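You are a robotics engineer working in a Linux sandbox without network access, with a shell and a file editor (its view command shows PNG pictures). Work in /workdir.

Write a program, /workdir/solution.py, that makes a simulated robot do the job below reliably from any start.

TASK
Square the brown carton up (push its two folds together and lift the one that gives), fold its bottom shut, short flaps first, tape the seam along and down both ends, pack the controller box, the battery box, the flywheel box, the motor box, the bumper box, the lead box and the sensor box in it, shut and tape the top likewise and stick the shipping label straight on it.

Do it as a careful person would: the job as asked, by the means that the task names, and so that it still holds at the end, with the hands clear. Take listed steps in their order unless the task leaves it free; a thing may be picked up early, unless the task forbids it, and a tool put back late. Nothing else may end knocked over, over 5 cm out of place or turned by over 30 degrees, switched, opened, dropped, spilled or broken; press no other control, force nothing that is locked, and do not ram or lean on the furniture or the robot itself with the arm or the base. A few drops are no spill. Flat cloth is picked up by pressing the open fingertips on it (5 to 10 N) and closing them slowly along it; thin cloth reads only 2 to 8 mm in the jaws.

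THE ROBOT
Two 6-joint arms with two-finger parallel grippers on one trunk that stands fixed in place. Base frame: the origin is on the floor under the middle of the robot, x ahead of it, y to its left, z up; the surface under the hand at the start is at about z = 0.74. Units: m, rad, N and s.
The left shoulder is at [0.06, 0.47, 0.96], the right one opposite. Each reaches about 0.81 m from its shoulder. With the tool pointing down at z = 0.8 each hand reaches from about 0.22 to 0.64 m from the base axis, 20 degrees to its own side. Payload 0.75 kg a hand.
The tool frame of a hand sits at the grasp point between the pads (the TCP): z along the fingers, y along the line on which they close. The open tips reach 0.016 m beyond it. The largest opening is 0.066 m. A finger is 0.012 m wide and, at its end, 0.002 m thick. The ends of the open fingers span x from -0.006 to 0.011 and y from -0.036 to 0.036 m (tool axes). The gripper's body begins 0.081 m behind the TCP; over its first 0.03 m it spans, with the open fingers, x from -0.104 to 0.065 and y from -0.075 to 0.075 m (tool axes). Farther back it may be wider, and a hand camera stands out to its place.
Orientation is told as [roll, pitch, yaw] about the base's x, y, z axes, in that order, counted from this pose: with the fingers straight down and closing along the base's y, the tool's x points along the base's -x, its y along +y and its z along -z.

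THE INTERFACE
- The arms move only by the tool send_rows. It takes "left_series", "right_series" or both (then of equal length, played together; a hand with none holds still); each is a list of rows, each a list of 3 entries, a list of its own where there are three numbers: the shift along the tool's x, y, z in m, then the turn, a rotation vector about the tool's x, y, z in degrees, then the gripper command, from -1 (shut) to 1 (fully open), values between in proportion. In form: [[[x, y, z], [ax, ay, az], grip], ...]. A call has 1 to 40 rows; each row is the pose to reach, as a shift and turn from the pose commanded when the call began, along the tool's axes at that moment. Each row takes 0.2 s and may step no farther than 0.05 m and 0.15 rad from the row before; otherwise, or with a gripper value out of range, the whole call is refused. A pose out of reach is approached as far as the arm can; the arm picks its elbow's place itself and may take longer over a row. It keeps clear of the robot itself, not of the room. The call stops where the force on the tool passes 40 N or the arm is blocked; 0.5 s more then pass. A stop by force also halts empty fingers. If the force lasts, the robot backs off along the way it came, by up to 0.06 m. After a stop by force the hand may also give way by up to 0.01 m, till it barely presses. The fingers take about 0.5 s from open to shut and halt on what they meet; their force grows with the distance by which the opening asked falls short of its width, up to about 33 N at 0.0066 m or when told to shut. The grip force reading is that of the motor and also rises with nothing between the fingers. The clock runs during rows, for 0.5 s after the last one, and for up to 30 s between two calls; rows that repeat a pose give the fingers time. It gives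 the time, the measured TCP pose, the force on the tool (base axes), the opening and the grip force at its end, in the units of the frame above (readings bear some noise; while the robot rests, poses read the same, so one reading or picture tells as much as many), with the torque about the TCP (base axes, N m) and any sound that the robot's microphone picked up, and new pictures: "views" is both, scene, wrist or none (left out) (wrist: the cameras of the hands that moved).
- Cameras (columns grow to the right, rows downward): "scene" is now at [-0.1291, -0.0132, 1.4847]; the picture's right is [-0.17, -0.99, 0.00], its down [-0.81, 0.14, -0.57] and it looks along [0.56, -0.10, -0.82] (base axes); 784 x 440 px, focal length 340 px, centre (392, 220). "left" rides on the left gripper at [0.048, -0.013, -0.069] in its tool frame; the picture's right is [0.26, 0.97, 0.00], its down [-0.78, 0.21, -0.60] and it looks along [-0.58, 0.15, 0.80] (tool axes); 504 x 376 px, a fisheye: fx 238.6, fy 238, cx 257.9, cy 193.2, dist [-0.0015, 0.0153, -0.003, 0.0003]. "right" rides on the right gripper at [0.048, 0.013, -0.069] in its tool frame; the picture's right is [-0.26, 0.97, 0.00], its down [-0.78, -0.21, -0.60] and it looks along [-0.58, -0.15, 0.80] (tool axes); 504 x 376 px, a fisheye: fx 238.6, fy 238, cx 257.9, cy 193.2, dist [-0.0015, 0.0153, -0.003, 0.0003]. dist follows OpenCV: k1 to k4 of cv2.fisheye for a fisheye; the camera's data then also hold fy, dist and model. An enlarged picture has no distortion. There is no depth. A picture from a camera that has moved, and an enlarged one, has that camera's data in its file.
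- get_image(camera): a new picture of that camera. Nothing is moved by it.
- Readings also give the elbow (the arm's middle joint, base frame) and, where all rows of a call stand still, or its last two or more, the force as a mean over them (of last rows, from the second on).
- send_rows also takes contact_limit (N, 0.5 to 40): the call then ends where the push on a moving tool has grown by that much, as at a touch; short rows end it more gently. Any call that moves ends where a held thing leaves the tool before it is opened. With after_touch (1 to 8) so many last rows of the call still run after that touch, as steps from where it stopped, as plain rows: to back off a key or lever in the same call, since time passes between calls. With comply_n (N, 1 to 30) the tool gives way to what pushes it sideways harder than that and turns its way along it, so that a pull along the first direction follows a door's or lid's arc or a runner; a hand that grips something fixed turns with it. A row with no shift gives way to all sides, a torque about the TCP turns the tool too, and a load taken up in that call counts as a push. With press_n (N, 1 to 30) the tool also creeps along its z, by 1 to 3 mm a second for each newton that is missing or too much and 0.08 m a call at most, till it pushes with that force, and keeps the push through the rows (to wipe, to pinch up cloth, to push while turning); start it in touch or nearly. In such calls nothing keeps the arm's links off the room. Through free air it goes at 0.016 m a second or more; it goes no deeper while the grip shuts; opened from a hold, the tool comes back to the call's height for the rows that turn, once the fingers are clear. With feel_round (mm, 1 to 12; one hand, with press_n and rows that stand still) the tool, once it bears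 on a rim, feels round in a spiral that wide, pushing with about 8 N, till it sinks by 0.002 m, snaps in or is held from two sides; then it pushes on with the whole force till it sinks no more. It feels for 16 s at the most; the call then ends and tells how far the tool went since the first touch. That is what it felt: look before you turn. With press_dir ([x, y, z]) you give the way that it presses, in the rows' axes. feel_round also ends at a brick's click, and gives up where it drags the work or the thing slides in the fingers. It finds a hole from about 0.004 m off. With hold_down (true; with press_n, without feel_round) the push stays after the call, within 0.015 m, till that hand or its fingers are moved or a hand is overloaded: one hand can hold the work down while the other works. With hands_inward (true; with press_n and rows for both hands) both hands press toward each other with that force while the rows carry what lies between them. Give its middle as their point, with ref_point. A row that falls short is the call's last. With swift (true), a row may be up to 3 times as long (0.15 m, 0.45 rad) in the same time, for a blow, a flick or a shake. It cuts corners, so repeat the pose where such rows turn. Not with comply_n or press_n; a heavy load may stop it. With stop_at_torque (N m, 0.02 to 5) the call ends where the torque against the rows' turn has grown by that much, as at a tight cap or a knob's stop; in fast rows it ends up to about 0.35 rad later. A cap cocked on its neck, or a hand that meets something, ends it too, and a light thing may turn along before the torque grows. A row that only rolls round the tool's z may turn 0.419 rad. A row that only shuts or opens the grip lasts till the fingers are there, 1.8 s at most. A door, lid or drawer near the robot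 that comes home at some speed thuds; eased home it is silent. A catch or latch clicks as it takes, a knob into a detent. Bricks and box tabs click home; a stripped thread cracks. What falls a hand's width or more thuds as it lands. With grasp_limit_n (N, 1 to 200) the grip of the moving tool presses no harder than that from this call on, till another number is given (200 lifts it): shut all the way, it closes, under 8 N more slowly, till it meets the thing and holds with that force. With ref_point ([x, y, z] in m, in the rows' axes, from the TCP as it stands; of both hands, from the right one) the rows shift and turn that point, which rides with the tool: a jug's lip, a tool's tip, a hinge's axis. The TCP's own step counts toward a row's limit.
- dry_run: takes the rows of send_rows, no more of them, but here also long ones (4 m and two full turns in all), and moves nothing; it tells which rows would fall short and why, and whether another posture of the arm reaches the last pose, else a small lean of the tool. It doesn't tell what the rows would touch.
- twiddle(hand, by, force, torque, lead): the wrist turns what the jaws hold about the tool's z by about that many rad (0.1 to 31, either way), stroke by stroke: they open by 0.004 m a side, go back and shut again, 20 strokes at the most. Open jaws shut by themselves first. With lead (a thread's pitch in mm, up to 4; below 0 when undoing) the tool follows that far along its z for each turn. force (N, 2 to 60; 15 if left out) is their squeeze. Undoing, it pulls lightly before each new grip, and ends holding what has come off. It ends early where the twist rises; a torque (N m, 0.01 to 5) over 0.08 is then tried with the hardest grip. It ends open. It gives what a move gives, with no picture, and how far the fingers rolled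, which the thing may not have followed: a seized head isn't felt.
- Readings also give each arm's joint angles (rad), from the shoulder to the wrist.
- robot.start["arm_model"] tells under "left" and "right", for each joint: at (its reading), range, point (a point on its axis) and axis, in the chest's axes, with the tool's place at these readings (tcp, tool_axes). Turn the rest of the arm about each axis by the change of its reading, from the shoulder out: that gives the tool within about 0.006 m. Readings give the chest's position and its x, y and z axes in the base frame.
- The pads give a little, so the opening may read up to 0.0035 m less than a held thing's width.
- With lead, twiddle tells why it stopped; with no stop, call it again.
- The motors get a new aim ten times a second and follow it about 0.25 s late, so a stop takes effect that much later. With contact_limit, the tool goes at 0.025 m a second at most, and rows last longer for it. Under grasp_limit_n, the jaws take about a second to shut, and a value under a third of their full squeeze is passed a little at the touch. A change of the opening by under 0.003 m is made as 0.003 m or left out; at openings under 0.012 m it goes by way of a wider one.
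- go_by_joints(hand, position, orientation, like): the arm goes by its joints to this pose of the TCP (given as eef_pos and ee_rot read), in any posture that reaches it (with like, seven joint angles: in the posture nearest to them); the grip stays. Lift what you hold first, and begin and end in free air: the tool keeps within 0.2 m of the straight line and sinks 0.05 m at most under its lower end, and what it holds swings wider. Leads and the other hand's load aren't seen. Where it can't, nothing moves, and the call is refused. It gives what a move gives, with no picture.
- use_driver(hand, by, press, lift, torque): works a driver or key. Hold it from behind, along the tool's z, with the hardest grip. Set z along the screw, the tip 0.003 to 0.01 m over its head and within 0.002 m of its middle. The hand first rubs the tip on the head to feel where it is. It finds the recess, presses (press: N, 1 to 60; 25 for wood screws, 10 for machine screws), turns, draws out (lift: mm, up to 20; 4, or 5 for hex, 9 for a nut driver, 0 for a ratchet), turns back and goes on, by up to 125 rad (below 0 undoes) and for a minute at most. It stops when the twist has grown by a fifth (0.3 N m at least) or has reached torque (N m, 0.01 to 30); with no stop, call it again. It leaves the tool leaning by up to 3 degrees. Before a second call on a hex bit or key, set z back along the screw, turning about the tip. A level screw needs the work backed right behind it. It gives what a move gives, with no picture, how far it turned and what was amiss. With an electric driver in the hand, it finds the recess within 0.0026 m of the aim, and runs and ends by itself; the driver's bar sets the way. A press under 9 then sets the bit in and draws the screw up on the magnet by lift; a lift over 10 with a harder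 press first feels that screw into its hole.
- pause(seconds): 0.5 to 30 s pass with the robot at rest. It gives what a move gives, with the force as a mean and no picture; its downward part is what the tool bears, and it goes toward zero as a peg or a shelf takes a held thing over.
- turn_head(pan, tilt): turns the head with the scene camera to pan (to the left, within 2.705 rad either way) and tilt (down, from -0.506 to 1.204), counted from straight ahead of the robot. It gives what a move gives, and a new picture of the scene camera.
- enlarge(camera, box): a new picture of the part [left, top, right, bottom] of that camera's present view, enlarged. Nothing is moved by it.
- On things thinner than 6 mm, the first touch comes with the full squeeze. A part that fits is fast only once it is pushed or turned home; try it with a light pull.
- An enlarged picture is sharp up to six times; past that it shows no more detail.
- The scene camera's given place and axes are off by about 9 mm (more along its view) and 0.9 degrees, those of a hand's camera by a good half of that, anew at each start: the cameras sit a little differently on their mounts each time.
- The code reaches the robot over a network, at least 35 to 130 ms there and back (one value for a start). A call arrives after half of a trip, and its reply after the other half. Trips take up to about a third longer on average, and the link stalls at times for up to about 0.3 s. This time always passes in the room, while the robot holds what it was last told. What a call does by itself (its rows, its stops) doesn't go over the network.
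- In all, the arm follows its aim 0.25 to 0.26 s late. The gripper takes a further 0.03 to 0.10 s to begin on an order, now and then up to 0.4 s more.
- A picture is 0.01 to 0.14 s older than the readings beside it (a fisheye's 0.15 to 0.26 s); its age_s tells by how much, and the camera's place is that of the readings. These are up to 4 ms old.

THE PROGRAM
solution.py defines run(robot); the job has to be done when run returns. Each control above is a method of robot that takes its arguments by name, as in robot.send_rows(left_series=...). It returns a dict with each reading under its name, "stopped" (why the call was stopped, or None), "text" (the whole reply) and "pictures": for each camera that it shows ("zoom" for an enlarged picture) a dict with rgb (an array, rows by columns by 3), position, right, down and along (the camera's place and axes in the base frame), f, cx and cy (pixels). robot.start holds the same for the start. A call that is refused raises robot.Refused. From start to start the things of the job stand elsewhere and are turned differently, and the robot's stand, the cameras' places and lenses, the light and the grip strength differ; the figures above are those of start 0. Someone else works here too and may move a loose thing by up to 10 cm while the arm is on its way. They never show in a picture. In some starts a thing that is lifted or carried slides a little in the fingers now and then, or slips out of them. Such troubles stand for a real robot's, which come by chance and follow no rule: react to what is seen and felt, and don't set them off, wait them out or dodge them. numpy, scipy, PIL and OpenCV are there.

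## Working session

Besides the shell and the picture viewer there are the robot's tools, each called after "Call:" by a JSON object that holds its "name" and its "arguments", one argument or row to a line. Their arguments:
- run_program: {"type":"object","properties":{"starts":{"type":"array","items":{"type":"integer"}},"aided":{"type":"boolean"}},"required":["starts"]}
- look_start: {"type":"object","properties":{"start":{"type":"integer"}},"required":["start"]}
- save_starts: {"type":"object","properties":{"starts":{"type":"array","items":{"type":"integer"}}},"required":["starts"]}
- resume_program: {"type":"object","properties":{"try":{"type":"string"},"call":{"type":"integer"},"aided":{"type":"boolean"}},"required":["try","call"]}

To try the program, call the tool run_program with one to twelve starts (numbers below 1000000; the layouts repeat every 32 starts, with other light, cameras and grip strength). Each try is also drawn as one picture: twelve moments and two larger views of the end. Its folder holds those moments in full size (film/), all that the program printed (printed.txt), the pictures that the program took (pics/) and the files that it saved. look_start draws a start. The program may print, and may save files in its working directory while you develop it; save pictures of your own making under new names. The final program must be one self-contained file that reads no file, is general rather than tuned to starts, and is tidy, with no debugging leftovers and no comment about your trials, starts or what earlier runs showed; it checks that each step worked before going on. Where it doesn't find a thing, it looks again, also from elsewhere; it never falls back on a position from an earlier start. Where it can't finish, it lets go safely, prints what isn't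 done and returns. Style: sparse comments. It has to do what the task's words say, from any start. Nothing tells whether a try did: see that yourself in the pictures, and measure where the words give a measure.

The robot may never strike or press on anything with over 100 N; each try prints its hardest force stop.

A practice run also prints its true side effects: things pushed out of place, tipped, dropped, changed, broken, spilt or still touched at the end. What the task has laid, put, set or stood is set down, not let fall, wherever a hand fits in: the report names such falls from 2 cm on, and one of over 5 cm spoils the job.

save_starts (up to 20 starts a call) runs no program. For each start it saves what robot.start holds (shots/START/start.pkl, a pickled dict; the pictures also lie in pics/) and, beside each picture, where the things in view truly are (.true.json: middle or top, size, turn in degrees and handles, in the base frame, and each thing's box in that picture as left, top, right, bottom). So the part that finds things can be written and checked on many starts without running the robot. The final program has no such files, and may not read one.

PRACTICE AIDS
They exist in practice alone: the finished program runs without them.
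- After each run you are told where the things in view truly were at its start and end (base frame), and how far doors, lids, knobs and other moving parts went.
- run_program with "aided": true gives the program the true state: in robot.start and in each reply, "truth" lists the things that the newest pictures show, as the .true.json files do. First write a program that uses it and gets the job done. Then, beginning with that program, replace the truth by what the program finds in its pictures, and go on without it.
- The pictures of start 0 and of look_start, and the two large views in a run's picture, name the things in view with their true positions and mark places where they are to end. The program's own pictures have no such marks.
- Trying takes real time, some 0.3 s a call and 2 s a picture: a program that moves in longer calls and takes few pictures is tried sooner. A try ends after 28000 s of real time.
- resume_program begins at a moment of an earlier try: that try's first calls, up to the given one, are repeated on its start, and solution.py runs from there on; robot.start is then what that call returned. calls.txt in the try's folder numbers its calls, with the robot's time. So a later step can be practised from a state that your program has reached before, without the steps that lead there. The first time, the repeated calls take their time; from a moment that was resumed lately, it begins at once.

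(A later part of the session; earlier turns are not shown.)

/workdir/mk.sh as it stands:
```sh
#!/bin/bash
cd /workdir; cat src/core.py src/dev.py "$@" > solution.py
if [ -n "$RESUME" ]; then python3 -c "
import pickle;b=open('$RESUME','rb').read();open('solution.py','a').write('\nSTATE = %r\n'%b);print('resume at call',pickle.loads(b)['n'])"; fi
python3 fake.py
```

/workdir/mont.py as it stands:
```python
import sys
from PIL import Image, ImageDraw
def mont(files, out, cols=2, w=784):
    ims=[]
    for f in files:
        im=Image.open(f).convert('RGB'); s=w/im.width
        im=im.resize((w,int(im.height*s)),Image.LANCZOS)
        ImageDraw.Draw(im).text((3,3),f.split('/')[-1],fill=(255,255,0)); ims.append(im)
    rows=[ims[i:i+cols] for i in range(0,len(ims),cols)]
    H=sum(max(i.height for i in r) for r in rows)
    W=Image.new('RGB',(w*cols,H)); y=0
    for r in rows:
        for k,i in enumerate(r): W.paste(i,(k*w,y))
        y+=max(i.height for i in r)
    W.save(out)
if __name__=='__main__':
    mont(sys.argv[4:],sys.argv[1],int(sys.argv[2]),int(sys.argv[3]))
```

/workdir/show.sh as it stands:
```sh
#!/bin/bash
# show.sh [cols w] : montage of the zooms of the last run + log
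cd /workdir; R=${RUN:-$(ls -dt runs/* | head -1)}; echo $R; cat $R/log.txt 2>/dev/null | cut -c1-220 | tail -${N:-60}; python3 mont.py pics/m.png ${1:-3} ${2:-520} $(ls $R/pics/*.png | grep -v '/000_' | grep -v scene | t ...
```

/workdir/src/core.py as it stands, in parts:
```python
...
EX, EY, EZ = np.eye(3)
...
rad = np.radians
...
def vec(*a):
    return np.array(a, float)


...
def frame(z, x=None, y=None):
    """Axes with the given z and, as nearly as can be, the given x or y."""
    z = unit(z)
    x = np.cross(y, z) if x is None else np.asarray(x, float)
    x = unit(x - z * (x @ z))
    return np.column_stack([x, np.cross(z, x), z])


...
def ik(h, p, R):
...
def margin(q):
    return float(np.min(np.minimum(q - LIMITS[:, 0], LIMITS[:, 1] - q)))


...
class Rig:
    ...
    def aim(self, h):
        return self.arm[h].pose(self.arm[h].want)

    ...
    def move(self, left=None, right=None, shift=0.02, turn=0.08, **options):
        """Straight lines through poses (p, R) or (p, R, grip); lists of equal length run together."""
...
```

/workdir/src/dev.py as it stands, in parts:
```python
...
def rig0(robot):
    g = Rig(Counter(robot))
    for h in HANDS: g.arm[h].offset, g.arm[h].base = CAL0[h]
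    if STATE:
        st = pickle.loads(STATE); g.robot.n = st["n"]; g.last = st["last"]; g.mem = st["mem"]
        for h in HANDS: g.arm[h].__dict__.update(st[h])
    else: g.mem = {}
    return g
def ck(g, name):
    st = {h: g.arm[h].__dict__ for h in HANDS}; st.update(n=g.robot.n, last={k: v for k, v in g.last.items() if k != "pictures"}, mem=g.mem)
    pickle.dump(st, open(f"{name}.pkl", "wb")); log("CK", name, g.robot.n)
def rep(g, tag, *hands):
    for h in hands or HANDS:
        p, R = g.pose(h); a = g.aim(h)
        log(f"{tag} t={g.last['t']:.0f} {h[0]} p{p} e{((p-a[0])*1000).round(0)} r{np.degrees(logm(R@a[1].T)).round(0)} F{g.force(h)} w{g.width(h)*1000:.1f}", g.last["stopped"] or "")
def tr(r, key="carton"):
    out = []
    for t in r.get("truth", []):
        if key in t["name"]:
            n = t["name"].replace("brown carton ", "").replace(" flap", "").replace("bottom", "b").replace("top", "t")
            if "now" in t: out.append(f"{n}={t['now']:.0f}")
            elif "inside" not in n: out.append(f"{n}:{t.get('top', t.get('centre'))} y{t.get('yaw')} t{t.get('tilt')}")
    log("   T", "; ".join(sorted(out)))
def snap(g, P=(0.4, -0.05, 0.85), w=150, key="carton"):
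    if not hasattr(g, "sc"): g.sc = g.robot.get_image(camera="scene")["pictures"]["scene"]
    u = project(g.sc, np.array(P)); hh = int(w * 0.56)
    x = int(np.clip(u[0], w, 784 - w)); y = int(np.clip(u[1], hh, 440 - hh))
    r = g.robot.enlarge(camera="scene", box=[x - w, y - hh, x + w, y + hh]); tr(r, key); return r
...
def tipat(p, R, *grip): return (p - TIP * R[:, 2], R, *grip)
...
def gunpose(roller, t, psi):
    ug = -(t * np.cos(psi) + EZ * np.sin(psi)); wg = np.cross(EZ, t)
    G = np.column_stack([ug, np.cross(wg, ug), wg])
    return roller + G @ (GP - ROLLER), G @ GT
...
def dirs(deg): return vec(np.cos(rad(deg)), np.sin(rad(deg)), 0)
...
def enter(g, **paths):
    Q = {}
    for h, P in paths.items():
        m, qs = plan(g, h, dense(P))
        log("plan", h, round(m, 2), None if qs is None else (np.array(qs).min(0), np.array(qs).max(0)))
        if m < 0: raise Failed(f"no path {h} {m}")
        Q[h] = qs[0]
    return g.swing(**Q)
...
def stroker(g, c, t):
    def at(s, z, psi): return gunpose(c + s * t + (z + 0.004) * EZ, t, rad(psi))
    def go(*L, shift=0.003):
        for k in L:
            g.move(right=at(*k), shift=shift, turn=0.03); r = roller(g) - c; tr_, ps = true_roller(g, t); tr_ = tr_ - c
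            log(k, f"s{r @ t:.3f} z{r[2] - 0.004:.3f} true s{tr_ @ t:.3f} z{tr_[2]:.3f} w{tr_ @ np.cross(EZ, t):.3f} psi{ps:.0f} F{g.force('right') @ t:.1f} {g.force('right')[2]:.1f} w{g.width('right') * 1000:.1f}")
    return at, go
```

View /workdir/pics/m.png

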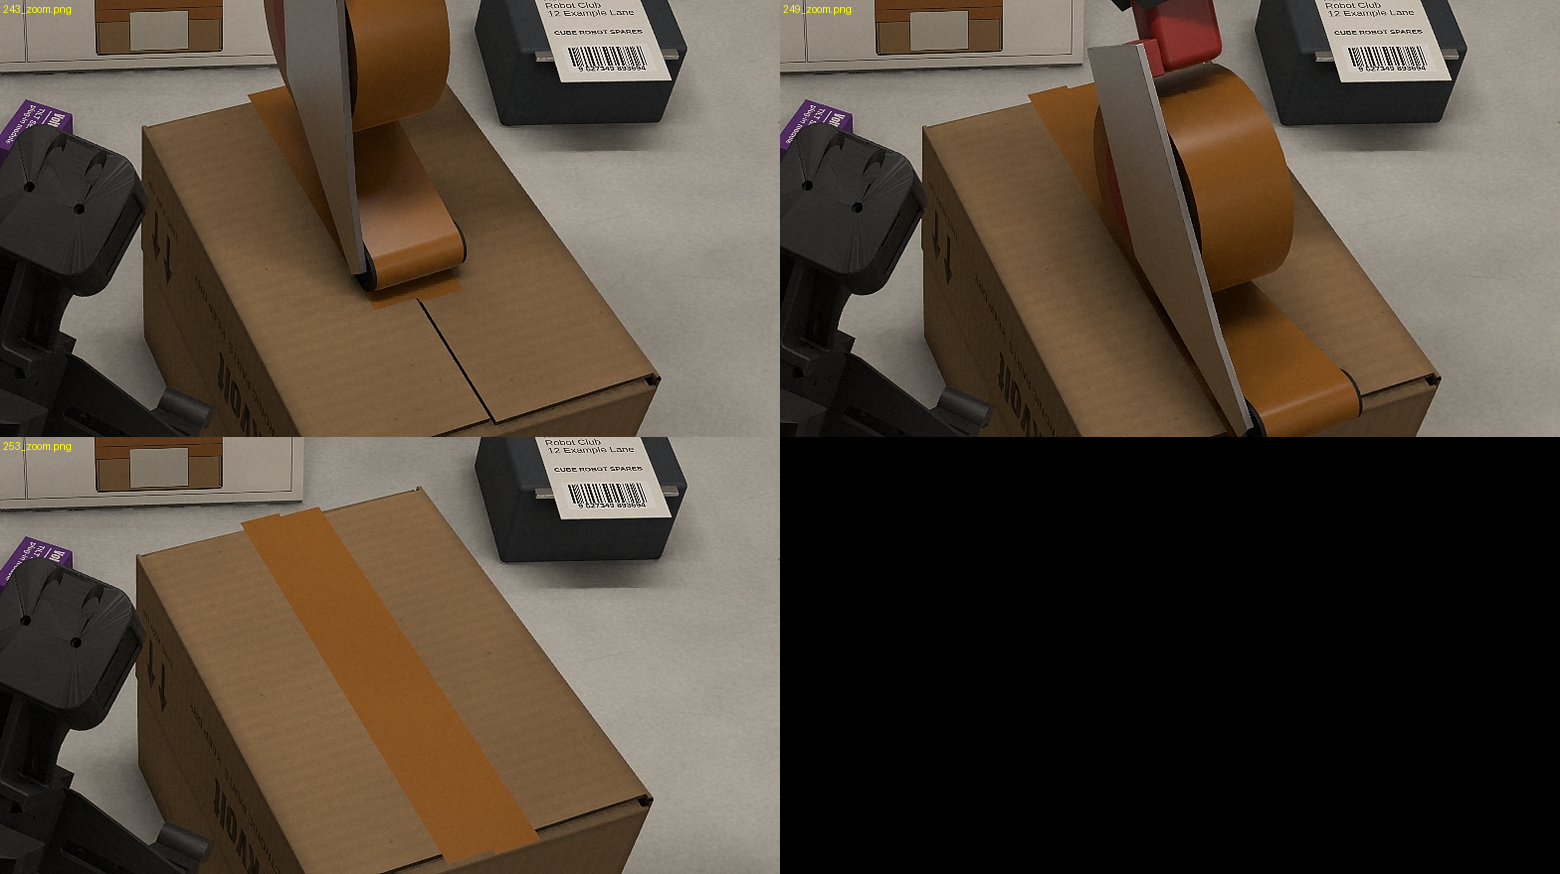

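```bash
cd /workdir; cat exp/e24.py exp/e25.py; cut -c1-200 runs/033_start0/log.txt | grep -v "^   T\|{" | head -40; cut -c1-200 runs/034_start0/log.txt | grep -v "^   T\|{" | head -40
```

```text
def run(robot):
    g = rig0(robot); robot = g.robot
    t = dirs(200); c = vec(0.378, -0.129, 0.931)
    def at(s, z, psi): return gunpose(c + s * t + (z + 0.004) * EZ, t, rad(psi))
    def look(tag): rep(g, tag, "right"); snap(g, c + 0.1 * t - 0.03 * EZ, 75, "brown carton wall")
    def hold(up, s=-0.03):
        o = dirs(125); lean = rad(50)
        return tipat(c + s * t + 0.03 * o + up * EZ, frame(-EZ * np.cos(lean) - o * np.sin(lean), x=o), 1)
    g.move(left=[hold(0.03), hold(-0.012)], shift=0.01); rep(g, "hold", "left")
    g.move(right=[at(0.122, 0.003, 44), at(0.128, -0.001, 42), at(0.130, -0.010, 40)], shift=0.003); look("corner")
    g.move(right=at(0.130, -0.03, 40), shift=0.003); look("30")
    g.move(right=at(0.130, -0.05, 40), shift=0.003); look("50"); ck(g, "down")
    for a in (50, 60, 70):
        g.move(right=at(0.130, -0.05, a), turn=0.03); look(f"psi{a}")
    g.move(right=at(0.16, -0.045, 60), shift=0.005); look("off")
    g.move(right=[at(0.18, 0.05, 60)], shift=0.01); p, R = g.aim("right"); g.move(right=(p + vec(0.1, -0.1, 0), R)); look("away"); tr(g.last); ck(g, "taped")
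def run(robot):
    g = rig0(robot); robot = g.robot
    t = dirs(200); c = vec(0.378, -0.129, 0.931)
    def at(s, z, psi): return gunpose(c + s * t + (z + 0.004) * EZ, t, rad(psi))
    def go(*L, shift=0.003):
        for k in L:
            g.move(right=at(*k), shift=shift, turn=0.03); r = roller(g) - c
            log(k, f"s{r @ t:.3f} z{r[2] - 0.004:.3f} F{g.force('right') @ t:.1f} {g.force('right')[2]:.1f} w{g.width('right') * 1000:.1f}")
    def hold(up, s=-0.03):
        o = dirs(125); lean = rad(50)
        return tipat(c + s * t + 0.03 * o + up * EZ, frame(-EZ * np.cos(lean) - o * np.sin(lean), x=o), 1)
    go((-0.15, -0.045, 72), shift=0.01); g.settle("right")
    go((-0.135, -0.045, 72), (-0.118, -0.045, 72), (-0.118, -0.03, 70), (-0.118, -0.015, 68), (-0.118, 0.0, 66), (-0.112, 0.005, 64), (-0.09, 0.003, 60))
    snap(g, c - 0.06 * t, 75)
    p, R = g.aim("left"); g.move(left=[(p + 0.03 * EZ, R), (p + 0.05 * EZ + 0.13 * dirs(120), R)])
    go((0.0, 0.003, 55), (0.10, 0.003, 46), shift=0.005)
    g.move(left=[hold(0.03), hold(-0.012)], shift=0.01); ck(g, "end")
    go((0.12, 0.005, 44), (0.135, 0.005, 42), (0.142, -0.005, 40), (0.134, -0.018, 40), (0.124, -0.028, 40), (0.124, -0.04, 40), (0.124, -0.055, 40))
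    snap(g, c + 0.1 * t - 0.03 * EZ, 75); ck(g, "down")
    go((0.124, -0.055, 50), (0.124, -0.055, 60), (0.124, -0.055, 70)); snap(g, c + 0.1 * t - 0.03 * EZ, 75)
    go((0.15, -0.055, 65), (0.17, -0.05, 60), (0.18, 0.05, 60), shift=0.01); p, R = g.aim("right"); g.move(right=(p + vec(0.1, -0.1, 0), R))
    snap(g, c + 0.1 * t - 0.03 * EZ, 75); ck(g, "taped")
    p, R = g.aim("left"); g.move(left=[(p + 0.03 * EZ, R), (p + 0.05 * EZ + 0.13 * dirs(100), R)])
    lookat(g, "left", c - 0.124 * t - 0.04 * EZ, vec(0.58, 0.06, 0.95)); cam(g, "left")
hold t=499 l p[ 0.385 -0.084  0.946] e[ 3. -0. 16.] r[-1. -1. -0.] F[-0.2 -0.8  8.9] w66.0 
   #208 send_rows: heard: rip
corner t=503 r p[ 0.136 -0.213  1.085] e[-0. -0.  7.] r[ 1. -4.  1.] F[0.2 0.5 6.3] w21.8 
   #211 send_rows: heard: rip
30 t=505 r p[ 0.134 -0.213  1.069] e[-2. -0. 11.] r[ 2. -4.  1.] F[-2.3 -2.5  5.8] w23.3 
50 t=507 r p[ 0.134 -0.213  1.051] e[-2.  0. 13.] r[ 2. -5.  2.] F[-0.8 -1.2  6.5] w24.4 
CK down 214
   #215 send_rows: heard: rip
psi50 t=509 r p[ 0.162 -0.203  1.075] e[-1.  0. 17.] r[ 2. -6.  2.] F[-3.3 -1.2  5.4] w24.7 
   #217 send_rows: heard: rip
psi60 t=511 r p[ 0.191 -0.191  1.095] e[-2.  1. 22.] r[ 3. -7.  2.] F[-5.  -0.9  9.5] w25.4 
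psi70 t=513 r p[ 0.222 -0.179  1.11 ] e[-3.  2. 29.] r[ 4. -8.  3.] F[-4.9 -1.3 14.1] w26.1 
   #221 send_rows: heard: rip
off t=516 r p[ 0.166 -0.202  1.09 ] e[ 1. -0. 12.] r[ 2. -6.  2.] F[2.1 0.3 7.7] w26.9 
   #223 send_rows: heard: snap
away t=521 r p[ 0.246 -0.313  1.173] e[-0. -3.  1.] r[0. 0. 0.] F[-1.3  0.6 -7. ] w21.8 
CK taped 225
(-0.15, -0.045, 72) s-0.151 z-0.044 F5.8 -6.4 w21.6
(-0.135, -0.045, 72) s-0.135 z-0.051 F-6.8 -2.0 w21.6
(-0.118, -0.045, 72) s-0.126 z-0.049 F-10.2 -3.6 w21.6
(-0.118, -0.03, 70) s-0.123 z-0.033 F-7.6 -4.0 w21.6
(-0.118, -0.015, 68) s-0.121 z-0.019 F-7.0 -3.6 w21.6
(-0.118, 0.0, 66) s-0.121 z-0.003 F-7.0 -3.6 w21.6
(-0.112, 0.005, 64) s-0.117 z0.005 F-6.2 -1.4 w21.6
   #195 send_rows: heard: rip
(-0.09, 0.003, 60) s-0.095 z0.012 F-5.0 2.1 w21.6
   #199 send_rows: heard: rip, rip
(0.0, 0.003, 55) s-0.005 z0.011 F-3.1 1.3 w21.6
   #200 send_rows: heard: rip, rip, rip, rip
(0.1, 0.003, 46) s0.095 z0.009 F-1.6 2.7 w21.6
CK end 201
   #202 send_rows: heard: rip
(0.12, 0.005, 44) s0.116 z0.009 F-2.5 0.6 w21.6
   #203 send_rows: heard: rip
(0.135, 0.005, 42) s0.132 z0.009 F-3.1 1.1 w21.6
(0.142, -0.005, 40) s0.134 z0.007 F-1.8 2.7 w21.6
(0.134, -0.018, 40) s0.126 z0.003 F2.3 5.5 w22.0
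   #206 send_rows: heard: rip
(0.124, -0.028, 40) s0.115 z-0.007 F2.8 5.5 w23.0
   #207 send_rows: heard: rip
(0.124, -0.04, 40) s0.113 z-0.017 F2.7 5.9 w23.9
(0.124, -0.055, 40) s0.110 z-0.027 F1.4 7.8 w24.8
CK down 209
   #210 send_rows: heard: rip
(0.124, -0.055, 50) s0.104 z-0.022 F4.7 7.8 w25.0
(0.124, -0.055, 60) s0.100 z-0.020 F3.8 11.0 w25.7
   #212 send_rows: heard: rip
(0.124, -0.055, 70) s0.092 z-0.014 F4.3 16.8 w26.3
   #214 send_rows: heard: rip
(0.15, -0.055, 65) s0.118 z-0.023 F-4.6 14.4 w27.8
   #215 send_rows: heard: rip
(0.17, -0.05, 60) s0.146 z-0.026 F-3.5 10.8 w27.9
   #216 send_rows: heard: rip
(0.18, 0.05, 60) s0.181 z0.050 F1.2 -6.5 w21.6
   #217 send_rows: heard: snap
CK taped 218
```

```bash
cd /workdir; cat an4.py; cat > an7.py <<'E'
exec(open("src/core.py").read()); exec(open("src/dev.py").read())
t = dirs(202); c = vec(0.386, -0.124, 0.931)
for psi in (90, 100, 120, 135):
    P = gunpose(c + 0.136 * t - 0.04 * EZ, -t, rad(psi))
    print("rev near", psi, P[0], [(q, round(margin(q), 2)) for q in ik("right", *P)])
for psi in (75, 80, 90, 100):
    P = gunpose(c - 0.136 * t - 0.04 * EZ, t, rad(psi))
    print("far", psi, P[0], [(q, round(margin(q), 2)) for q in ik("right", *P)])
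for psi in (40, 35, 30):
    P = gunpose(c + 0.136 * t - 0.04 * EZ, t, rad(psi))
    print("near", psi, P[0], [(q, round(margin(q), 2)) for q in ik("right", *P)])
E
python3 an7.py
```

```text
exec(open('src/core.py').read()); exec(open('src/dev.py').read())
def track(h, poses):
    best=(-9,None)
    A=Arm(h,np.zeros(6))
    for q in A.solutions(poses[0]):
        Q=[q]
        for p in poses[1:]:
            q=A.solve(p,Q[-1])
            if q is None: return -9,None
            Q.append(q)
        Q=np.array(Q)
        m=min(margin(q) for q in Q); m=min(m,np.abs(Q[:,4]).min()-0.15, Q[:,2].min()-0.45)
        if m>best[0]: best=(m,Q)
    return best
def stroke(c,t,top,ps0=75,ps1=45,ps2=65):
    P=[]
    e=0.134
    for z in np.linspace(-0.05,0.012,4): P.append(gunpose(c-e*t+(top+z)*EZ,t,rad(ps0)))
    for s in np.linspace(-e,e,14): P.append(gunpose(c+s*t+(top+0.012)*EZ,t,rad(np.interp(s,[-e,e],[ps0,ps1]))))
    for z in np.linspace(0,-0.05,4): P.append(gunpose(c+e*t+(top+z)*EZ,t,rad(ps1)))
    for a in np.linspace(ps1,ps2,5): P.append(gunpose(c+e*t+(top-0.05)*EZ,t,rad(a)))
    return P
if __name__=="__main__":
  for top in (0.845,0.93):
    print('top',top)
    for x in (0.32,0.38,0.44):
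      for y in (0.0,-0.08,-0.16,-0.24,-0.32):
        print(x,y,' '.join(f"{a}:{track('right',stroke(vec(x,y,0),vec(np.cos(rad(a)),np.sin(rad(a)),0),top))[0]:5.2f}" for a in range(90,241,15)))
  print(track('right',stroke(vec(.38,-.16,0),vec(np.cos(rad(135)),np.sin(rad(135)),0),.845))[1][::2])
  print(track('right',stroke(vec(.38,-.16,0),vec(np.cos(rad(180)),np.sin(rad(180)),0),.845))[1][::2])
rev near 90 [ 0.227 -0.192  1.086] [(array([ 1.326,  0.284,  1.38 , -0.635,  2.211, -0.818]), -0.01), (array([ 1.326,  0.284,  1.38 ,  2.507, -2.211,  2.324]), -0.38)]
rev near 100 [ 0.196 -0.205  1.076] [(array([ 1.432,  0.19 ,  1.552, -0.626,  2.143, -0.572]), 0.06), (array([ 1.432,  0.19 ,  1.552,  2.516, -2.143,  2.57 ]), -0.31)]
rev near 120 [ 0.141 -0.227  1.041] [(array([ 1.661,  0.11 ,  1.831, -0.619,  2.047, -0.059]), 0.15), (array([ 1.661,  0.11 ,  1.831,  2.523, -2.047,  3.083]), -0.21)]
rev near 135 [ 0.109 -0.24   1.003] [(array([ 1.818,  0.159,  1.979, -0.607,  1.988,  0.333]), 0.21), (array([ 1.818,  0.159,  1.979,  2.534, -1.988, -2.809]), -0.16)]
far 75 [ 0.497 -0.075  1.089] [(array([0.462, 0.637, 0.811, 0.932, 1.426, 1.504]), 0.58), (array([ 0.462,  0.637,  0.811, -2.209, -1.426, -1.637]), 0.41)]
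far 80 [ 0.513 -0.068  1.089] [(array([0.458, 0.868, 0.375, 0.927, 1.604, 1.737]), 0.34), (array([ 0.458,  0.868,  0.375, -2.215, -1.604, -1.404]), 0.23)]
far 90 [ 0.545 -0.056  1.086] []
far 100 [ 0.576 -0.043  1.076] []
near 40 [ 0.142 -0.218  1.045] [(array([ 0.856, -0.916,  2.723,  1.223,  0.581,  0.757]), 0.38), (array([ 0.856, -0.916,  2.723, -1.919, -0.581, -2.384]), 0.38)]
near 35 [ 0.13  -0.223  1.033] [(array([ 0.974, -0.984,  2.81 ,  1.302,  0.433,  0.651]), 0.3), (array([ 0.974, -0.984,  2.81 , -1.84 , -0.433, -2.49 ]), 0.3)]
near 30 [ 0.119 -0.228  1.02 ] [(array([ 1.135, -1.036,  2.895,  1.495,  0.247,  0.438]), 0.21), (array([ 1.135, -1.036,  2.895, -1.646, -0.247, -2.704]), 0.21)]
```

```bash
cd /workdir; cat > exp/e28.py <<'E'
def run(robot):
    g = rig0(robot); robot = g.robot
    t = dirs(200); c = vec(0.372, -0.131, 0.931)
    at, go = stroker(g, c, t)
    def look(): snap(g, c + 0.12 * t - 0.0 * EZ, 90, "brown carton wall")
    o = dirs(110)
    def stop(s, z): return tipat(c + s * t + z * EZ - 0.01 * o, frame(-EZ * np.cos(rad(60)) - o * np.sin(rad(60)) + 0.25 * t, x=o), -1)
    p, R = g.aim("left"); g.move(left=(p + 0.03 * EZ, R))
    g.move(left=[stop(-0.1, 0.05), stop(-0.145, 0.03), stop(-0.145, -0.03)]); g.move(left=stop(-0.128, -0.03), shift=0.004); rep(g, "stop", "left"); snap(g, c, 150)
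    go((0.12, 0.005, 46), (0.135, 0.005, 42), (0.148, 0.003, 38), (0.15, -0.01, 34), (0.14, -0.012, 32), (0.13, -0.012, 31), (0.12, -0.012, 30)); look(); rep(g, "x", "left")
    go((0.12, -0.025, 30), (0.12, -0.04, 30), (0.11, -0.04, 30), (0.11, -0.02, 30)); look(); rep(g, "x", "left")
    go((0.15, -0.02, 35), (0.17, 0.05, 60), (0.17, 0.1, 60), shift=0.01); look(); tr(g.last)
    at, go = stroker(g, c, -t)
    enter(g, right=[at(-0.17, 0.08, 115), at(-0.16, -0.04, 115), at(-0.11, -0.04, 115)])
    go((-0.16, -0.04, 115), shift=0.01); look()
    go((-0.14, -0.04, 115), (-0.125, -0.04, 115), (-0.115, -0.04, 115), (-0.115, -0.025, 115), (-0.115, -0.01, 115)); look(); rep(g, "x", "left")
    go((-0.17, -0.01, 115), (-0.19, 0.1, 115), shift=0.01); look()
E
RESUME=runs/034_start0/end.pkl ./mk.sh exp/e28.py
```

```text
resume at call 201
Traceback (most recent call last):
  File "/workdir/fake.py", line 31, in <module>
    try: S['run'](r); print('fake ok',r.n,'calls',round(r.now['t']),'s')
         ~~~~~~~~^^^
  File "<string>", line 454, in run
  File "<string>", line 407, in enter
Failed: no path right -0.2884925342693174
```

Call:
{"name": "resume_program", "arguments": {
  "try": "034_start0",
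  "call": 201,
  "aided": true
}}

```text
start 0: the program crashed; ended at 533 s after 22 calls; force stops 0; side effects: sp gun is still touched; sp carton left is still touched; picture: runs/038_start0/film.png
truly, at the start (base frame, m): controller box middle [0.504, 0.351, 0.752], turned -90.0 degrees; brown carton inside top [0.357, -0.026, 0.828], turned -94.0 degrees; battery box middle [0.346, 0.275, 0.756], turned 169.0 degrees; flywheel box middle [0.573, -0.086, 0.75], turned 89.0 degrees; motor box middle [0.469, 0.225, 0.759], turned -131.0 degrees; bumper box middle [0.613, 0.326, 0.754], turned -10.0 degrees; lead box middle [0.589, -0.2, 0.753], turned 131.0 degrees; sensor box middle [0.63, 0.07, 0.751], turned 156.0 degrees; shipping label middle [0.682, -0.331, 0.815], turned -88.0 degrees; brown carton front bottom flap middle [0.308, -0.022, 0.742], turned to 0.0 degrees (shut 90.0, open 0.0); brown carton back bottom flap middle [0.295, -0.191, 0.752], turned to 0.0 degrees (shut 90.0, open 0.0); brown carton left bottom flap middle [0.315, 0.013, 0.749], turned to 0.0 degrees (shut 90.0, open 0.0); brown carton back wall middle [0.388, -0.199, 0.752], turned to 178.0 degrees (shut 90.0, open 0.0); brown carton left wall middle [0.404, 0.006, 0.749], turned to 2.0 degrees (shut 90.0, open 0.0); brown carton left top flap middle [0.494, -0.001, 0.749], turned to 0.0 degrees (shut 90.0, open 0.0); brown carton front top flap middle [0.495, -0.037, 0.742], turned to 0.0 degrees (shut 90.0, open 0.0)
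truly, at the end (base frame, m): brown carton middle [0.335, -0.053, 0.876], turned -157.0 degrees; controller box middle [0.504, 0.351, 0.752], turned -90.0 degrees; brown carton inside top [0.369, -0.133, 0.921], turned -157.0 degrees; battery box middle [0.346, 0.275, 0.756], turned 169.0 degrees; motor box middle [0.469, 0.225, 0.759], turned -131.0 degrees; bumper box middle [0.613, 0.326, 0.754], turned -10.0 degrees; sensor box middle [0.63, 0.07, 0.751], turned 156.0 degrees; shipping label middle [0.682, -0.331, 0.815], turned -88.0 degrees; red tape gun middle [0.191, -0.202, 1.144], turned 19.0 degrees; brown carton back bottom flap middle [0.384, -0.174, 0.927], turned to 89.9 degrees (shut 90.0, open 0.0); brown carton front bottom flap middle [0.352, -0.093, 0.927], turned to 89.8 degrees (shut 90.0, open 0.0); brown carton back wall middle [0.401, -0.214, 0.876], turned to 90.7 degrees (shut 90.0, open 0.0); brown carton right bottom flap middle [0.296, -0.164, 0.923], turned to 89.7 degrees (shut 90.0, open 0.0); brown carton front top flap middle [0.336, -0.054, 0.783], turned to 0.9 degrees (shut 90.0, open 0.0); brown carton right wall middle [0.256, -0.181, 0.876], turned to 89.3 degrees (shut 90.0, open 0.0); brown carton right top flap middle [0.256, -0.181, 0.787], turned to 0.1 degrees (shut 90.0, open 0.0)
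truly, parts that move: brown carton front bottom flap turns from 90 (shut) to 0 (open) degrees: 0 at the start, 0 to 89.9 on the way, 89.8 at the end; brown carton back bottom flap turns from 90 (shut) to 0 (open) degrees: 0 at the start, 0 to 90.1 on the way, 89.9 at the end; brown carton left bottom flap turns from 90 (shut) to 0 (open) degrees: 0 at the start, 0 to 89.8 on the way, 89.7 at the end; brown carton back wall turns from 90 (shut) to 0 (open) degrees: 178 at the start, 90.7 to 178 on the way, 90.7 at the end; brown carton left wall turns from 90 (shut) to 0 (open) degrees: 2 at the start, 2 to 89.3 on the way, 89.3 at the end; brown carton left top flap turns from 90 (shut) to 0 (open) degrees: 0 at the start, 0 to 0 on the way, 0 at the end; brown carton front top flap turns from 90 (shut) to 0 (open) degrees: 0 at the start, 0 to 1.1 on the way, 0.9 at the end; brown carton right bottom flap turns from 90 (shut) to 0 (open) degrees: 89.9 at the start, 89.7 to 89.9 on the way, 89.7 at the end
Traceback (most recent call last):
  File "solution.py", line 454, in run
    enter(g, right=[at(-0.17, 0.08, 115), at(-0.16, -0.04, 115), at(-0.11, -0.04, 115)])
    ~~~~~^^^^^^^^^^^^^^^^^^^^^^^^^^^^^^^^^^^^^^^^^^^^^^^^^^^^^^^^^^^^^^^^^^^^^^^^^^^^^^^
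  File "solution.py", line 407, in enter
    if m < 0: raise Failed(f"no path {h} {m}")
              ^^^^^^^^^^^^^^^^^^^^^^^^^^^^^^^^
<run_path>.Failed: no path right -0.2884925342693174
```

```bash
cd /workdir; M=7 ./show.sh 3 600
```

```text
runs/038_start0
stop t=507 l p[ 0.504 -0.077  0.915] e[9. 6. 7.] r[-1. -0.  0.] F[10.  -1.1 -0.6] w0.0 
   T back b=90; back wall=91; brown carton:[0.342, -0.047, 0.877] y-158.0 t90; front b=90; front t=1; left b=90; left wall=89
   #207 send_rows: heard: rip
(0.12, 0.005, 46) s0.115 z0.009 true s0.110 z0.010 w0.001 psi44 F-3.1 1.4 w21.6
   #208 send_rows: heard: rip
(0.135, 0.005, 42) s0.132 z0.009 true s0.125 z0.011 w0.001 psi40 F-1.1 1.4 w21.6
(0.148, 0.003, 38) s0.152 z-0.002 true s0.150 z-0.004 w0.001 psi40 F-1.8 -2.2 w21.6
(0.15, -0.01, 34) s0.155 z-0.014 true s0.152 z-0.018 w0.000 psi36 F-1.2 -3.9 w21.6
(0.14, -0.012, 32) s0.146 z-0.016 true s0.149 z-0.024 w0.002 psi36 F3.4 -1.7 w21.8
(0.13, -0.012, 31) s0.139 z-0.020 true s0.147 z-0.033 w0.001 psi38 F4.3 -2.4 w22.4
(0.12, -0.012, 30) s0.129 z-0.018 true s0.147 z-0.042 w0.003 psi41 F3.8 -1.5 w23.3
   T 
x t=520 l p[ 0.499 -0.081  0.92 ] e[ 4.  2. 11.] r[-1. -1. -0.] F[ 5.  -1.2 -0.9] w0.0 
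(0.12, -0.025, 30) s0.129 z-0.030 true s0.147 z-0.055 w0.003 psi41 F3.6 -1.6 w23.3
(0.12, -0.04, 30) s0.128 z-0.045 true s0.148 z-0.070 w0.003 psi42 F3.9 -1.8 w23.4
(0.11, -0.04, 30) s0.120 z-0.045 true s0.146 z-0.074 w0.003 psi43 F4.9 -4.5 w24.1
   #218 send_rows: right hand out of reach, approached as far as the arm can: row 1 (row 1: joint 6 at its end (1 is at the shoulder); short by 0.006 m and 0.0 rad)
(0.11, -0.02, 30) s0.120 z-0.044 true s0.146 z-0.073 w0.002 psi43 F6.2 -5.5 w24.1
   T 
x t=526 l p[ 0.5   -0.08   0.922] e[ 5.  3. 13.] r[-1. -1.  0.] F[ 6.1 -0.7 -0.8] w0.0 
(0.15, -0.02, 35) s0.154 z-0.046 true s0.180 z-0.072 w0.004 psi47 F-2.9 -6.1 w24.1
(0.17, 0.05, 60) s0.172 z0.030 true s0.197 z0.018 w0.003 psi68 F2.2 -6.5 w23.1
(0.17, 0.1, 60) s0.170 z0.079 true s0.192 z0.067 w0.005 psi67 F1.1 -6.4 w23.0
   T 
   T back b=90; back wall=91; brown carton:[0.335, -0.053, 0.876] y-157.0 t90; front b=90; front t=1; right b=90; right wall=89
plan right -0.29 (array([ 1.564,  0.063,  1.422, -0.696,  2.1  , -0.304]), array([ 1.714,  0.16 ,  1.76 , -0.511,  2.487, -0.029]))
```

View /workdir/pics/m.png

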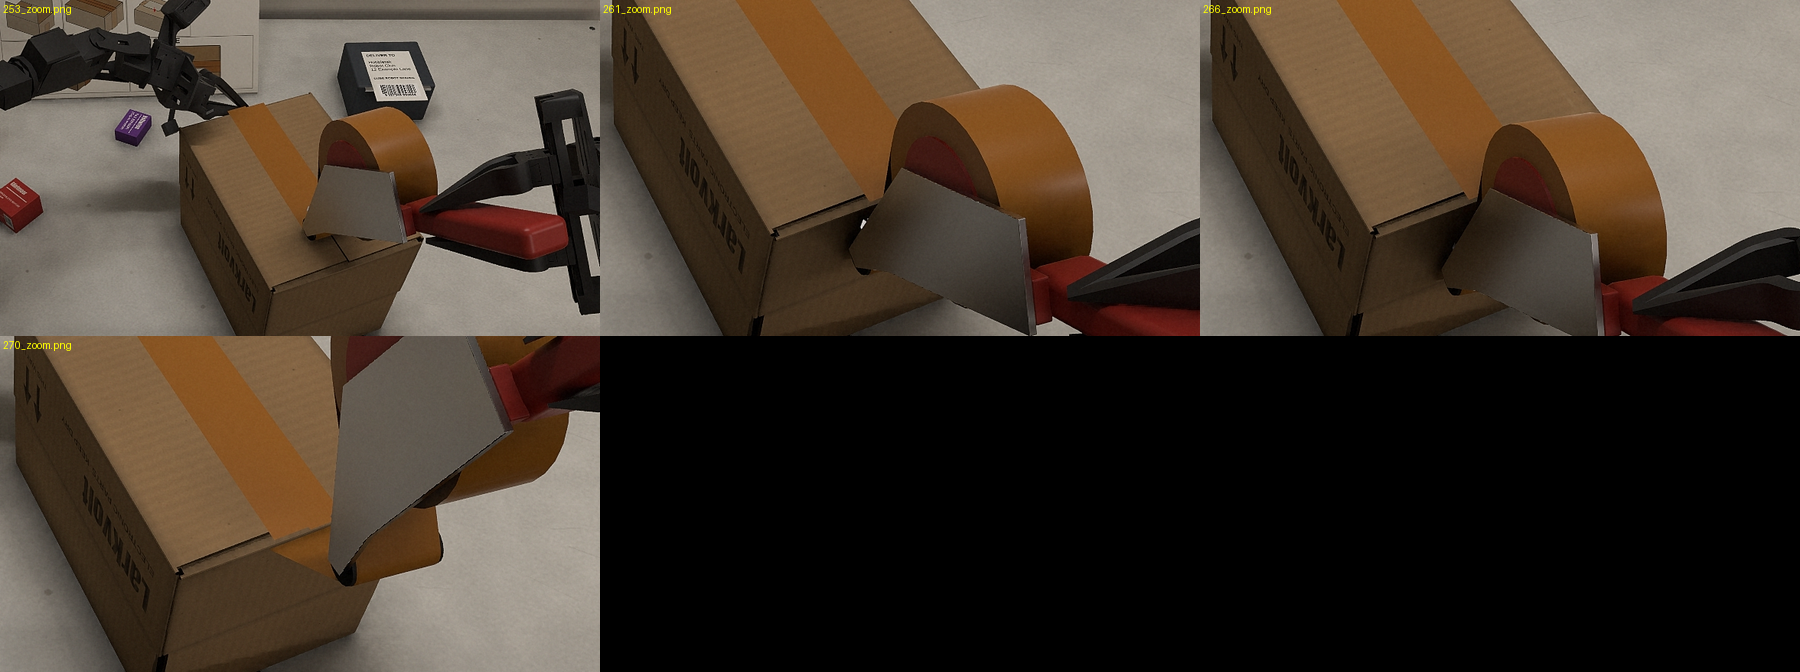

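View /workdir/runs/038_start0/pics/270_zoom.png

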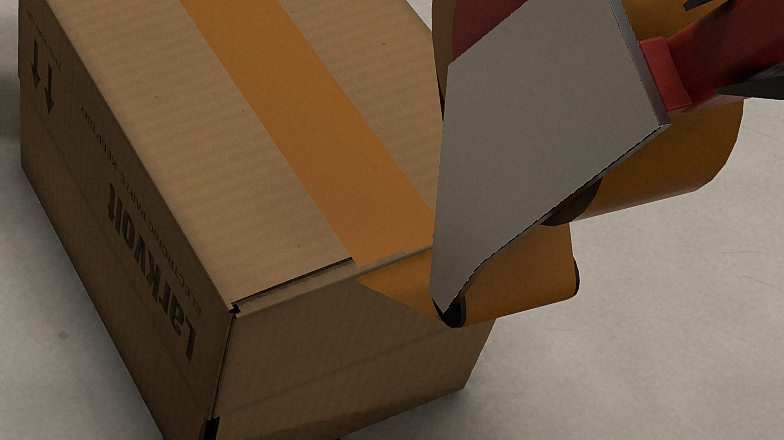

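View /workdir/runs/038_start0/film.png

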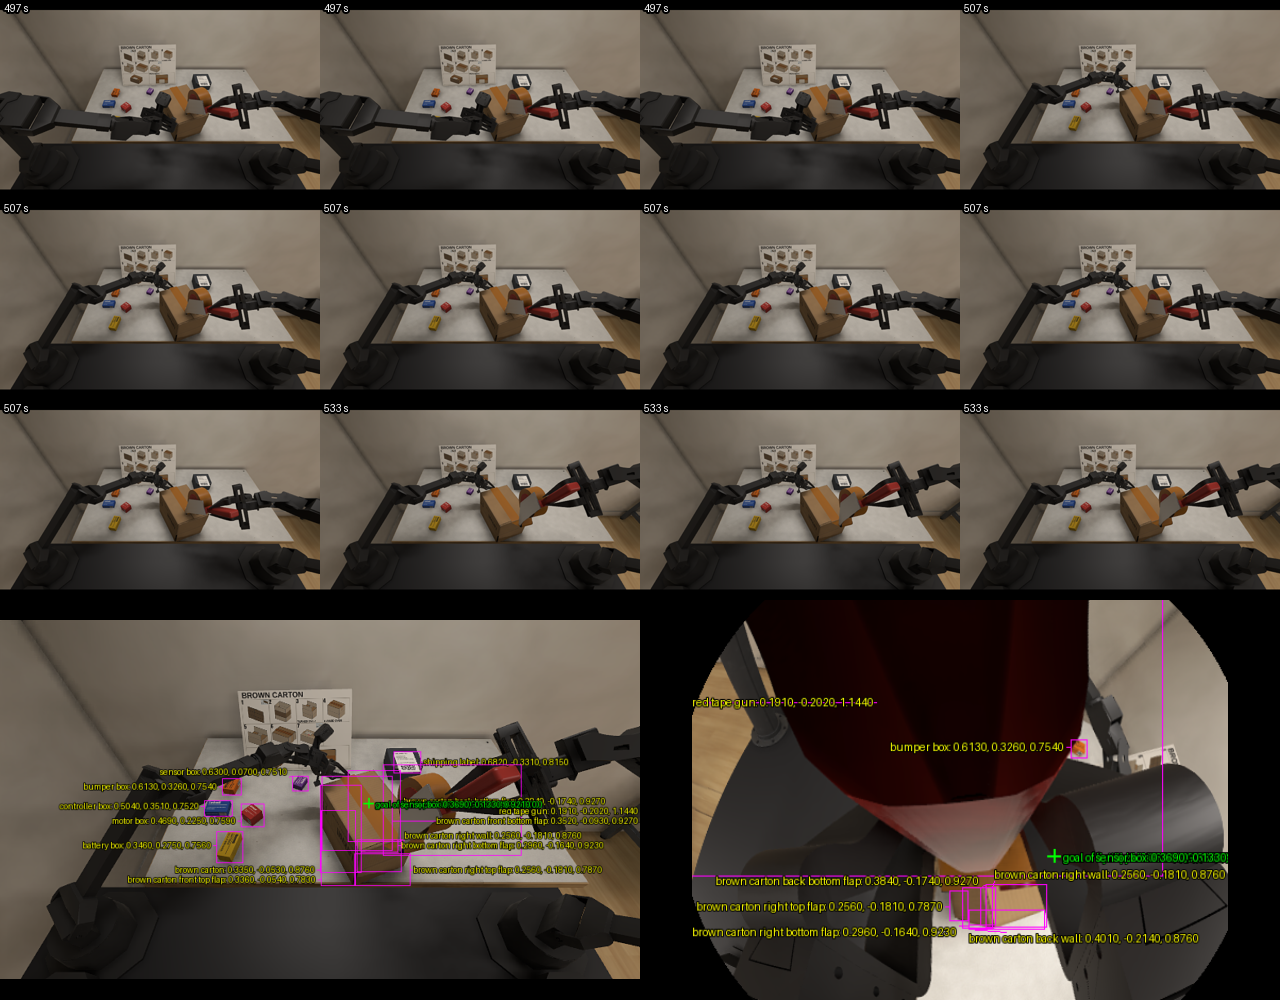

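```bash
cd /workdir; cat > exp/e28.py <<'E'
def run(robot):
    g = rig0(robot); robot = g.robot
    t = dirs(200); c = vec(0.372, -0.131, 0.931)
    at, go = stroker(g, c, t)
    def look(): snap(g, c + 0.12 * t - 0.0 * EZ, 70, "brown carton wall")
    o = dirs(110)
    def stop(s, z): return tipat(c + s * t + z * EZ - 0.01 * o, frame(-EZ * np.cos(rad(60)) - o * np.sin(rad(60)) + 0.25 * t, x=o), -1)
    p, R = g.aim("left"); g.move(left=(p + 0.03 * EZ, R))
    g.move(left=[stop(-0.1, 0.05), stop(-0.145, 0.03), stop(-0.145, -0.03)]); g.move(left=stop(-0.136, -0.03), shift=0.004); rep(g, "stop", "left"); tr(g.last); ck(g, "stop")
    go((0.12, 0.005, 46), (0.13, 0.007, 42), (0.138, 0.008, 38), (0.141, 0.007, 35), (0.14, 0.004, 34), (0.138, 0.001, 33), (0.136, -0.002, 32), (0.134, -0.005, 32), (0.132, -0.008, 32)); look()
    go(*[(0.132, z, 32) for z in (-0.012, -0.016, -0.02, -0.025, -0.03, -0.035, -0.04)]); look(); tr(g.last)
    go((0.15, -0.04, 35), (0.19, -0.04, 60), shift=0.01); look()
    go((0.19, 0.05, 60), (0.19, 0.1, 70), shift=0.01); look()
E
RESUME=runs/034_start0/end.pkl ./mk.sh exp/e28.py
```

```text
resume at call 201
fake ok 23 calls 536 s
```

Call:
{"name": "resume_program", "arguments": {
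  "try": "034_start0",
  "call": 201,
  "aided": true
}}

```text
start 0: the program ran to its end; ended at 536 s after 28 calls; force stops 0; side effects: sp gun is still touched; sp carton left is still touched; picture: runs/039_start0/film.png
truly, at the start (base frame, m): controller box middle [0.504, 0.351, 0.752], turned -90.0 degrees; brown carton inside top [0.357, -0.026, 0.828], turned -94.0 degrees; battery box middle [0.346, 0.275, 0.756], turned 169.0 degrees; flywheel box middle [0.573, -0.086, 0.75], turned 89.0 degrees; motor box middle [0.469, 0.225, 0.759], turned -131.0 degrees; bumper box middle [0.613, 0.326, 0.754], turned -10.0 degrees; lead box middle [0.589, -0.2, 0.753], turned 131.0 degrees; sensor box middle [0.63, 0.07, 0.751], turned 156.0 degrees; shipping label middle [0.682, -0.331, 0.815], turned -88.0 degrees; brown carton front bottom flap middle [0.308, -0.022, 0.742], turned to 0.0 degrees (shut 90.0, open 0.0); brown carton back bottom flap middle [0.295, -0.191, 0.752], turned to 0.0 degrees (shut 90.0, open 0.0); brown carton left bottom flap middle [0.315, 0.013, 0.749], turned to 0.0 degrees (shut 90.0, open 0.0); brown carton back wall middle [0.388, -0.199, 0.752], turned to 178.0 degrees (shut 90.0, open 0.0); brown carton left wall middle [0.404, 0.006, 0.749], turned to 2.0 degrees (shut 90.0, open 0.0); brown carton left top flap middle [0.494, -0.001, 0.749], turned to 0.0 degrees (shut 90.0, open 0.0); brown carton front top flap middle [0.495, -0.037, 0.742], turned to 0.0 degrees (shut 90.0, open 0.0)
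truly, at the end (base frame, m): brown carton middle [0.343, -0.049, 0.876], turned -158.0 degrees; controller box middle [0.504, 0.351, 0.752], turned -90.0 degrees; brown carton inside top [0.376, -0.129, 0.921], turned -158.0 degrees; battery box middle [0.346, 0.275, 0.756], turned 169.0 degrees; motor box middle [0.469, 0.225, 0.759], turned -131.0 degrees; bumper box middle [0.613, 0.326, 0.754], turned -10.0 degrees; sensor box middle [0.63, 0.07, 0.751], turned 156.0 degrees; shipping label middle [0.682, -0.331, 0.815], turned -88.0 degrees; red tape gun middle [0.197, -0.199, 1.175], turned 22.0 degrees; brown carton back bottom flap middle [0.391, -0.17, 0.927], turned to 89.9 degrees (shut 90.0, open 0.0); brown carton front bottom flap middle [0.359, -0.089, 0.927], turned to 89.7 degrees (shut 90.0, open 0.0); brown carton right bottom flap middle [0.302, -0.16, 0.923], turned to 89.7 degrees (shut 90.0, open 0.0); brown carton front top flap middle [0.343, -0.05, 0.783], turned to 1.1 degrees (shut 90.0, open 0.0); brown carton right wall middle [0.262, -0.176, 0.876], turned to 89.3 degrees (shut 90.0, open 0.0); brown carton right top flap middle [0.262, -0.176, 0.787], turned to 0.1 degrees (shut 90.0, open 0.0); leaflet middle [0.806, 0.083, 0.873], turned -87.0 degrees
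truly, parts that move: brown carton front bottom flap turns from 90 (shut) to 0 (open) degrees: 0 at the start, 0 to 89.9 on the way, 89.7 at the end; brown carton back bottom flap turns from 90 (shut) to 0 (open) degrees: 0 at the start, 0 to 90.1 on the way, 89.9 at the end; brown carton left bottom flap turns from 90 (shut) to 0 (open) degrees: 0 at the start, 0 to 0 on the way, 0 at the end; brown carton back wall turns from 90 (shut) to 0 (open) degrees: 178 at the start, 90.7 to 178 on the way, 90.7 at the end; brown carton left wall turns from 90 (shut) to 0 (open) degrees: 2 at the start, 2 to 2 on the way, 2 at the end; brown carton left top flap turns from 90 (shut) to 0 (open) degrees: 0 at the start, 0 to 0 on the way, 0 at the end; brown carton front top flap turns from 90 (shut) to 0 (open) degrees: 0 at the start, 0 to 1.1 on the way, 1.1 at the end; brown carton right bottom flap turns from 90 (shut) to 0 (open) degrees: 89.9 at the start, 89.7 to 89.9 on the way, 89.7 at the end
```

```bash
cd /workdir; M=4 ./show.sh 2 700
```

```text
runs/039_start0
stop t=507 l p[ 0.506 -0.078  0.915] e[4. 2. 6.] r[-1. -0. -0.] F[ 8.  -2.1 -0.8] w0.0 
   T back b=90; back wall=91; brown carton:[0.344, -0.047, 0.876] y-159.0 t90; front b=90; front t=1; right b=90; right wall=89
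CK stop 204
   #205 send_rows: heard: rip, rip
(0.12, 0.005, 46) s0.114 z0.010 true s0.107 z0.011 w0.002 psi43 F-2.2 0.5 w21.6
(0.13, 0.007, 42) s0.128 z0.010 true s0.122 z0.010 w0.001 psi40 F-0.7 1.2 w21.6
(0.138, 0.008, 38) s0.141 z0.004 true s0.138 z0.001 w0.001 psi39 F-2.0 -2.3 w21.6
(0.141, 0.007, 35) s0.145 z0.000 true s0.143 z-0.002 w0.001 psi37 F-1.0 -1.7 w21.6
(0.14, 0.004, 34) s0.144 z-0.002 true s0.141 z-0.004 w0.001 psi35 F-0.9 -2.9 w21.6
(0.138, 0.001, 33) s0.144 z-0.005 true s0.142 z-0.010 w0.001 psi36 F0.1 -2.6 w21.6
(0.136, -0.002, 32) s0.144 z-0.009 true s0.142 z-0.013 w-0.000 psi35 F0.1 -2.4 w21.6
(0.134, -0.005, 32) s0.142 z-0.011 true s0.142 z-0.016 w0.001 psi35 F1.9 -2.0 w21.6
(0.132, -0.008, 32) s0.141 z-0.014 true s0.141 z-0.020 w0.001 psi36 F2.8 -1.7 w21.7
   T 
(0.132, -0.012, 32) s0.139 z-0.017 true s0.140 z-0.025 w0.001 psi36 F2.8 -1.6 w21.7
(0.132, -0.016, 32) s0.139 z-0.022 true s0.139 z-0.029 w0.001 psi36 F3.5 -1.0 w21.7
(0.132, -0.02, 32) s0.138 z-0.025 true s0.141 z-0.034 w0.002 psi37 F3.4 -2.2 w21.8
(0.132, -0.025, 32) s0.138 z-0.031 true s0.140 z-0.038 w0.002 psi36 F3.0 -2.3 w21.8
(0.132, -0.03, 32) s0.138 z-0.036 true s0.139 z-0.042 w0.001 psi36 F2.3 -2.9 w21.8
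(0.132, -0.035, 32) s0.138 z-0.039 true s0.139 z-0.047 w0.002 psi36 F2.1 -1.6 w21.8
(0.132, -0.04, 32) s0.138 z-0.044 true s0.139 z-0.052 w0.001 psi36 F2.7 -2.2 w21.8
   T 
   T back b=90; back wall=91; brown carton:[0.344, -0.049, 0.876] y-158.0 t90; front b=90; front t=1; right b=90; right wall=89
(0.15, -0.04, 35) s0.154 z-0.044 true s0.157 z-0.051 w0.001 psi39 F-1.5 -6.2 w21.8
(0.19, -0.04, 60) s0.191 z-0.037 true s0.196 z-0.043 w0.002 psi62 F1.8 -6.0 w21.8
   T 
(0.19, 0.05, 60) s0.190 z0.051 true s0.196 z0.046 w0.003 psi62 F0.6 -6.1 w21.8
   #228 send_rows: heard: snap
(0.19, 0.1, 70) s0.192 z0.102 true s0.199 z0.098 w0.004 psi72 F1.0 -6.9 w21.8
   T 
```

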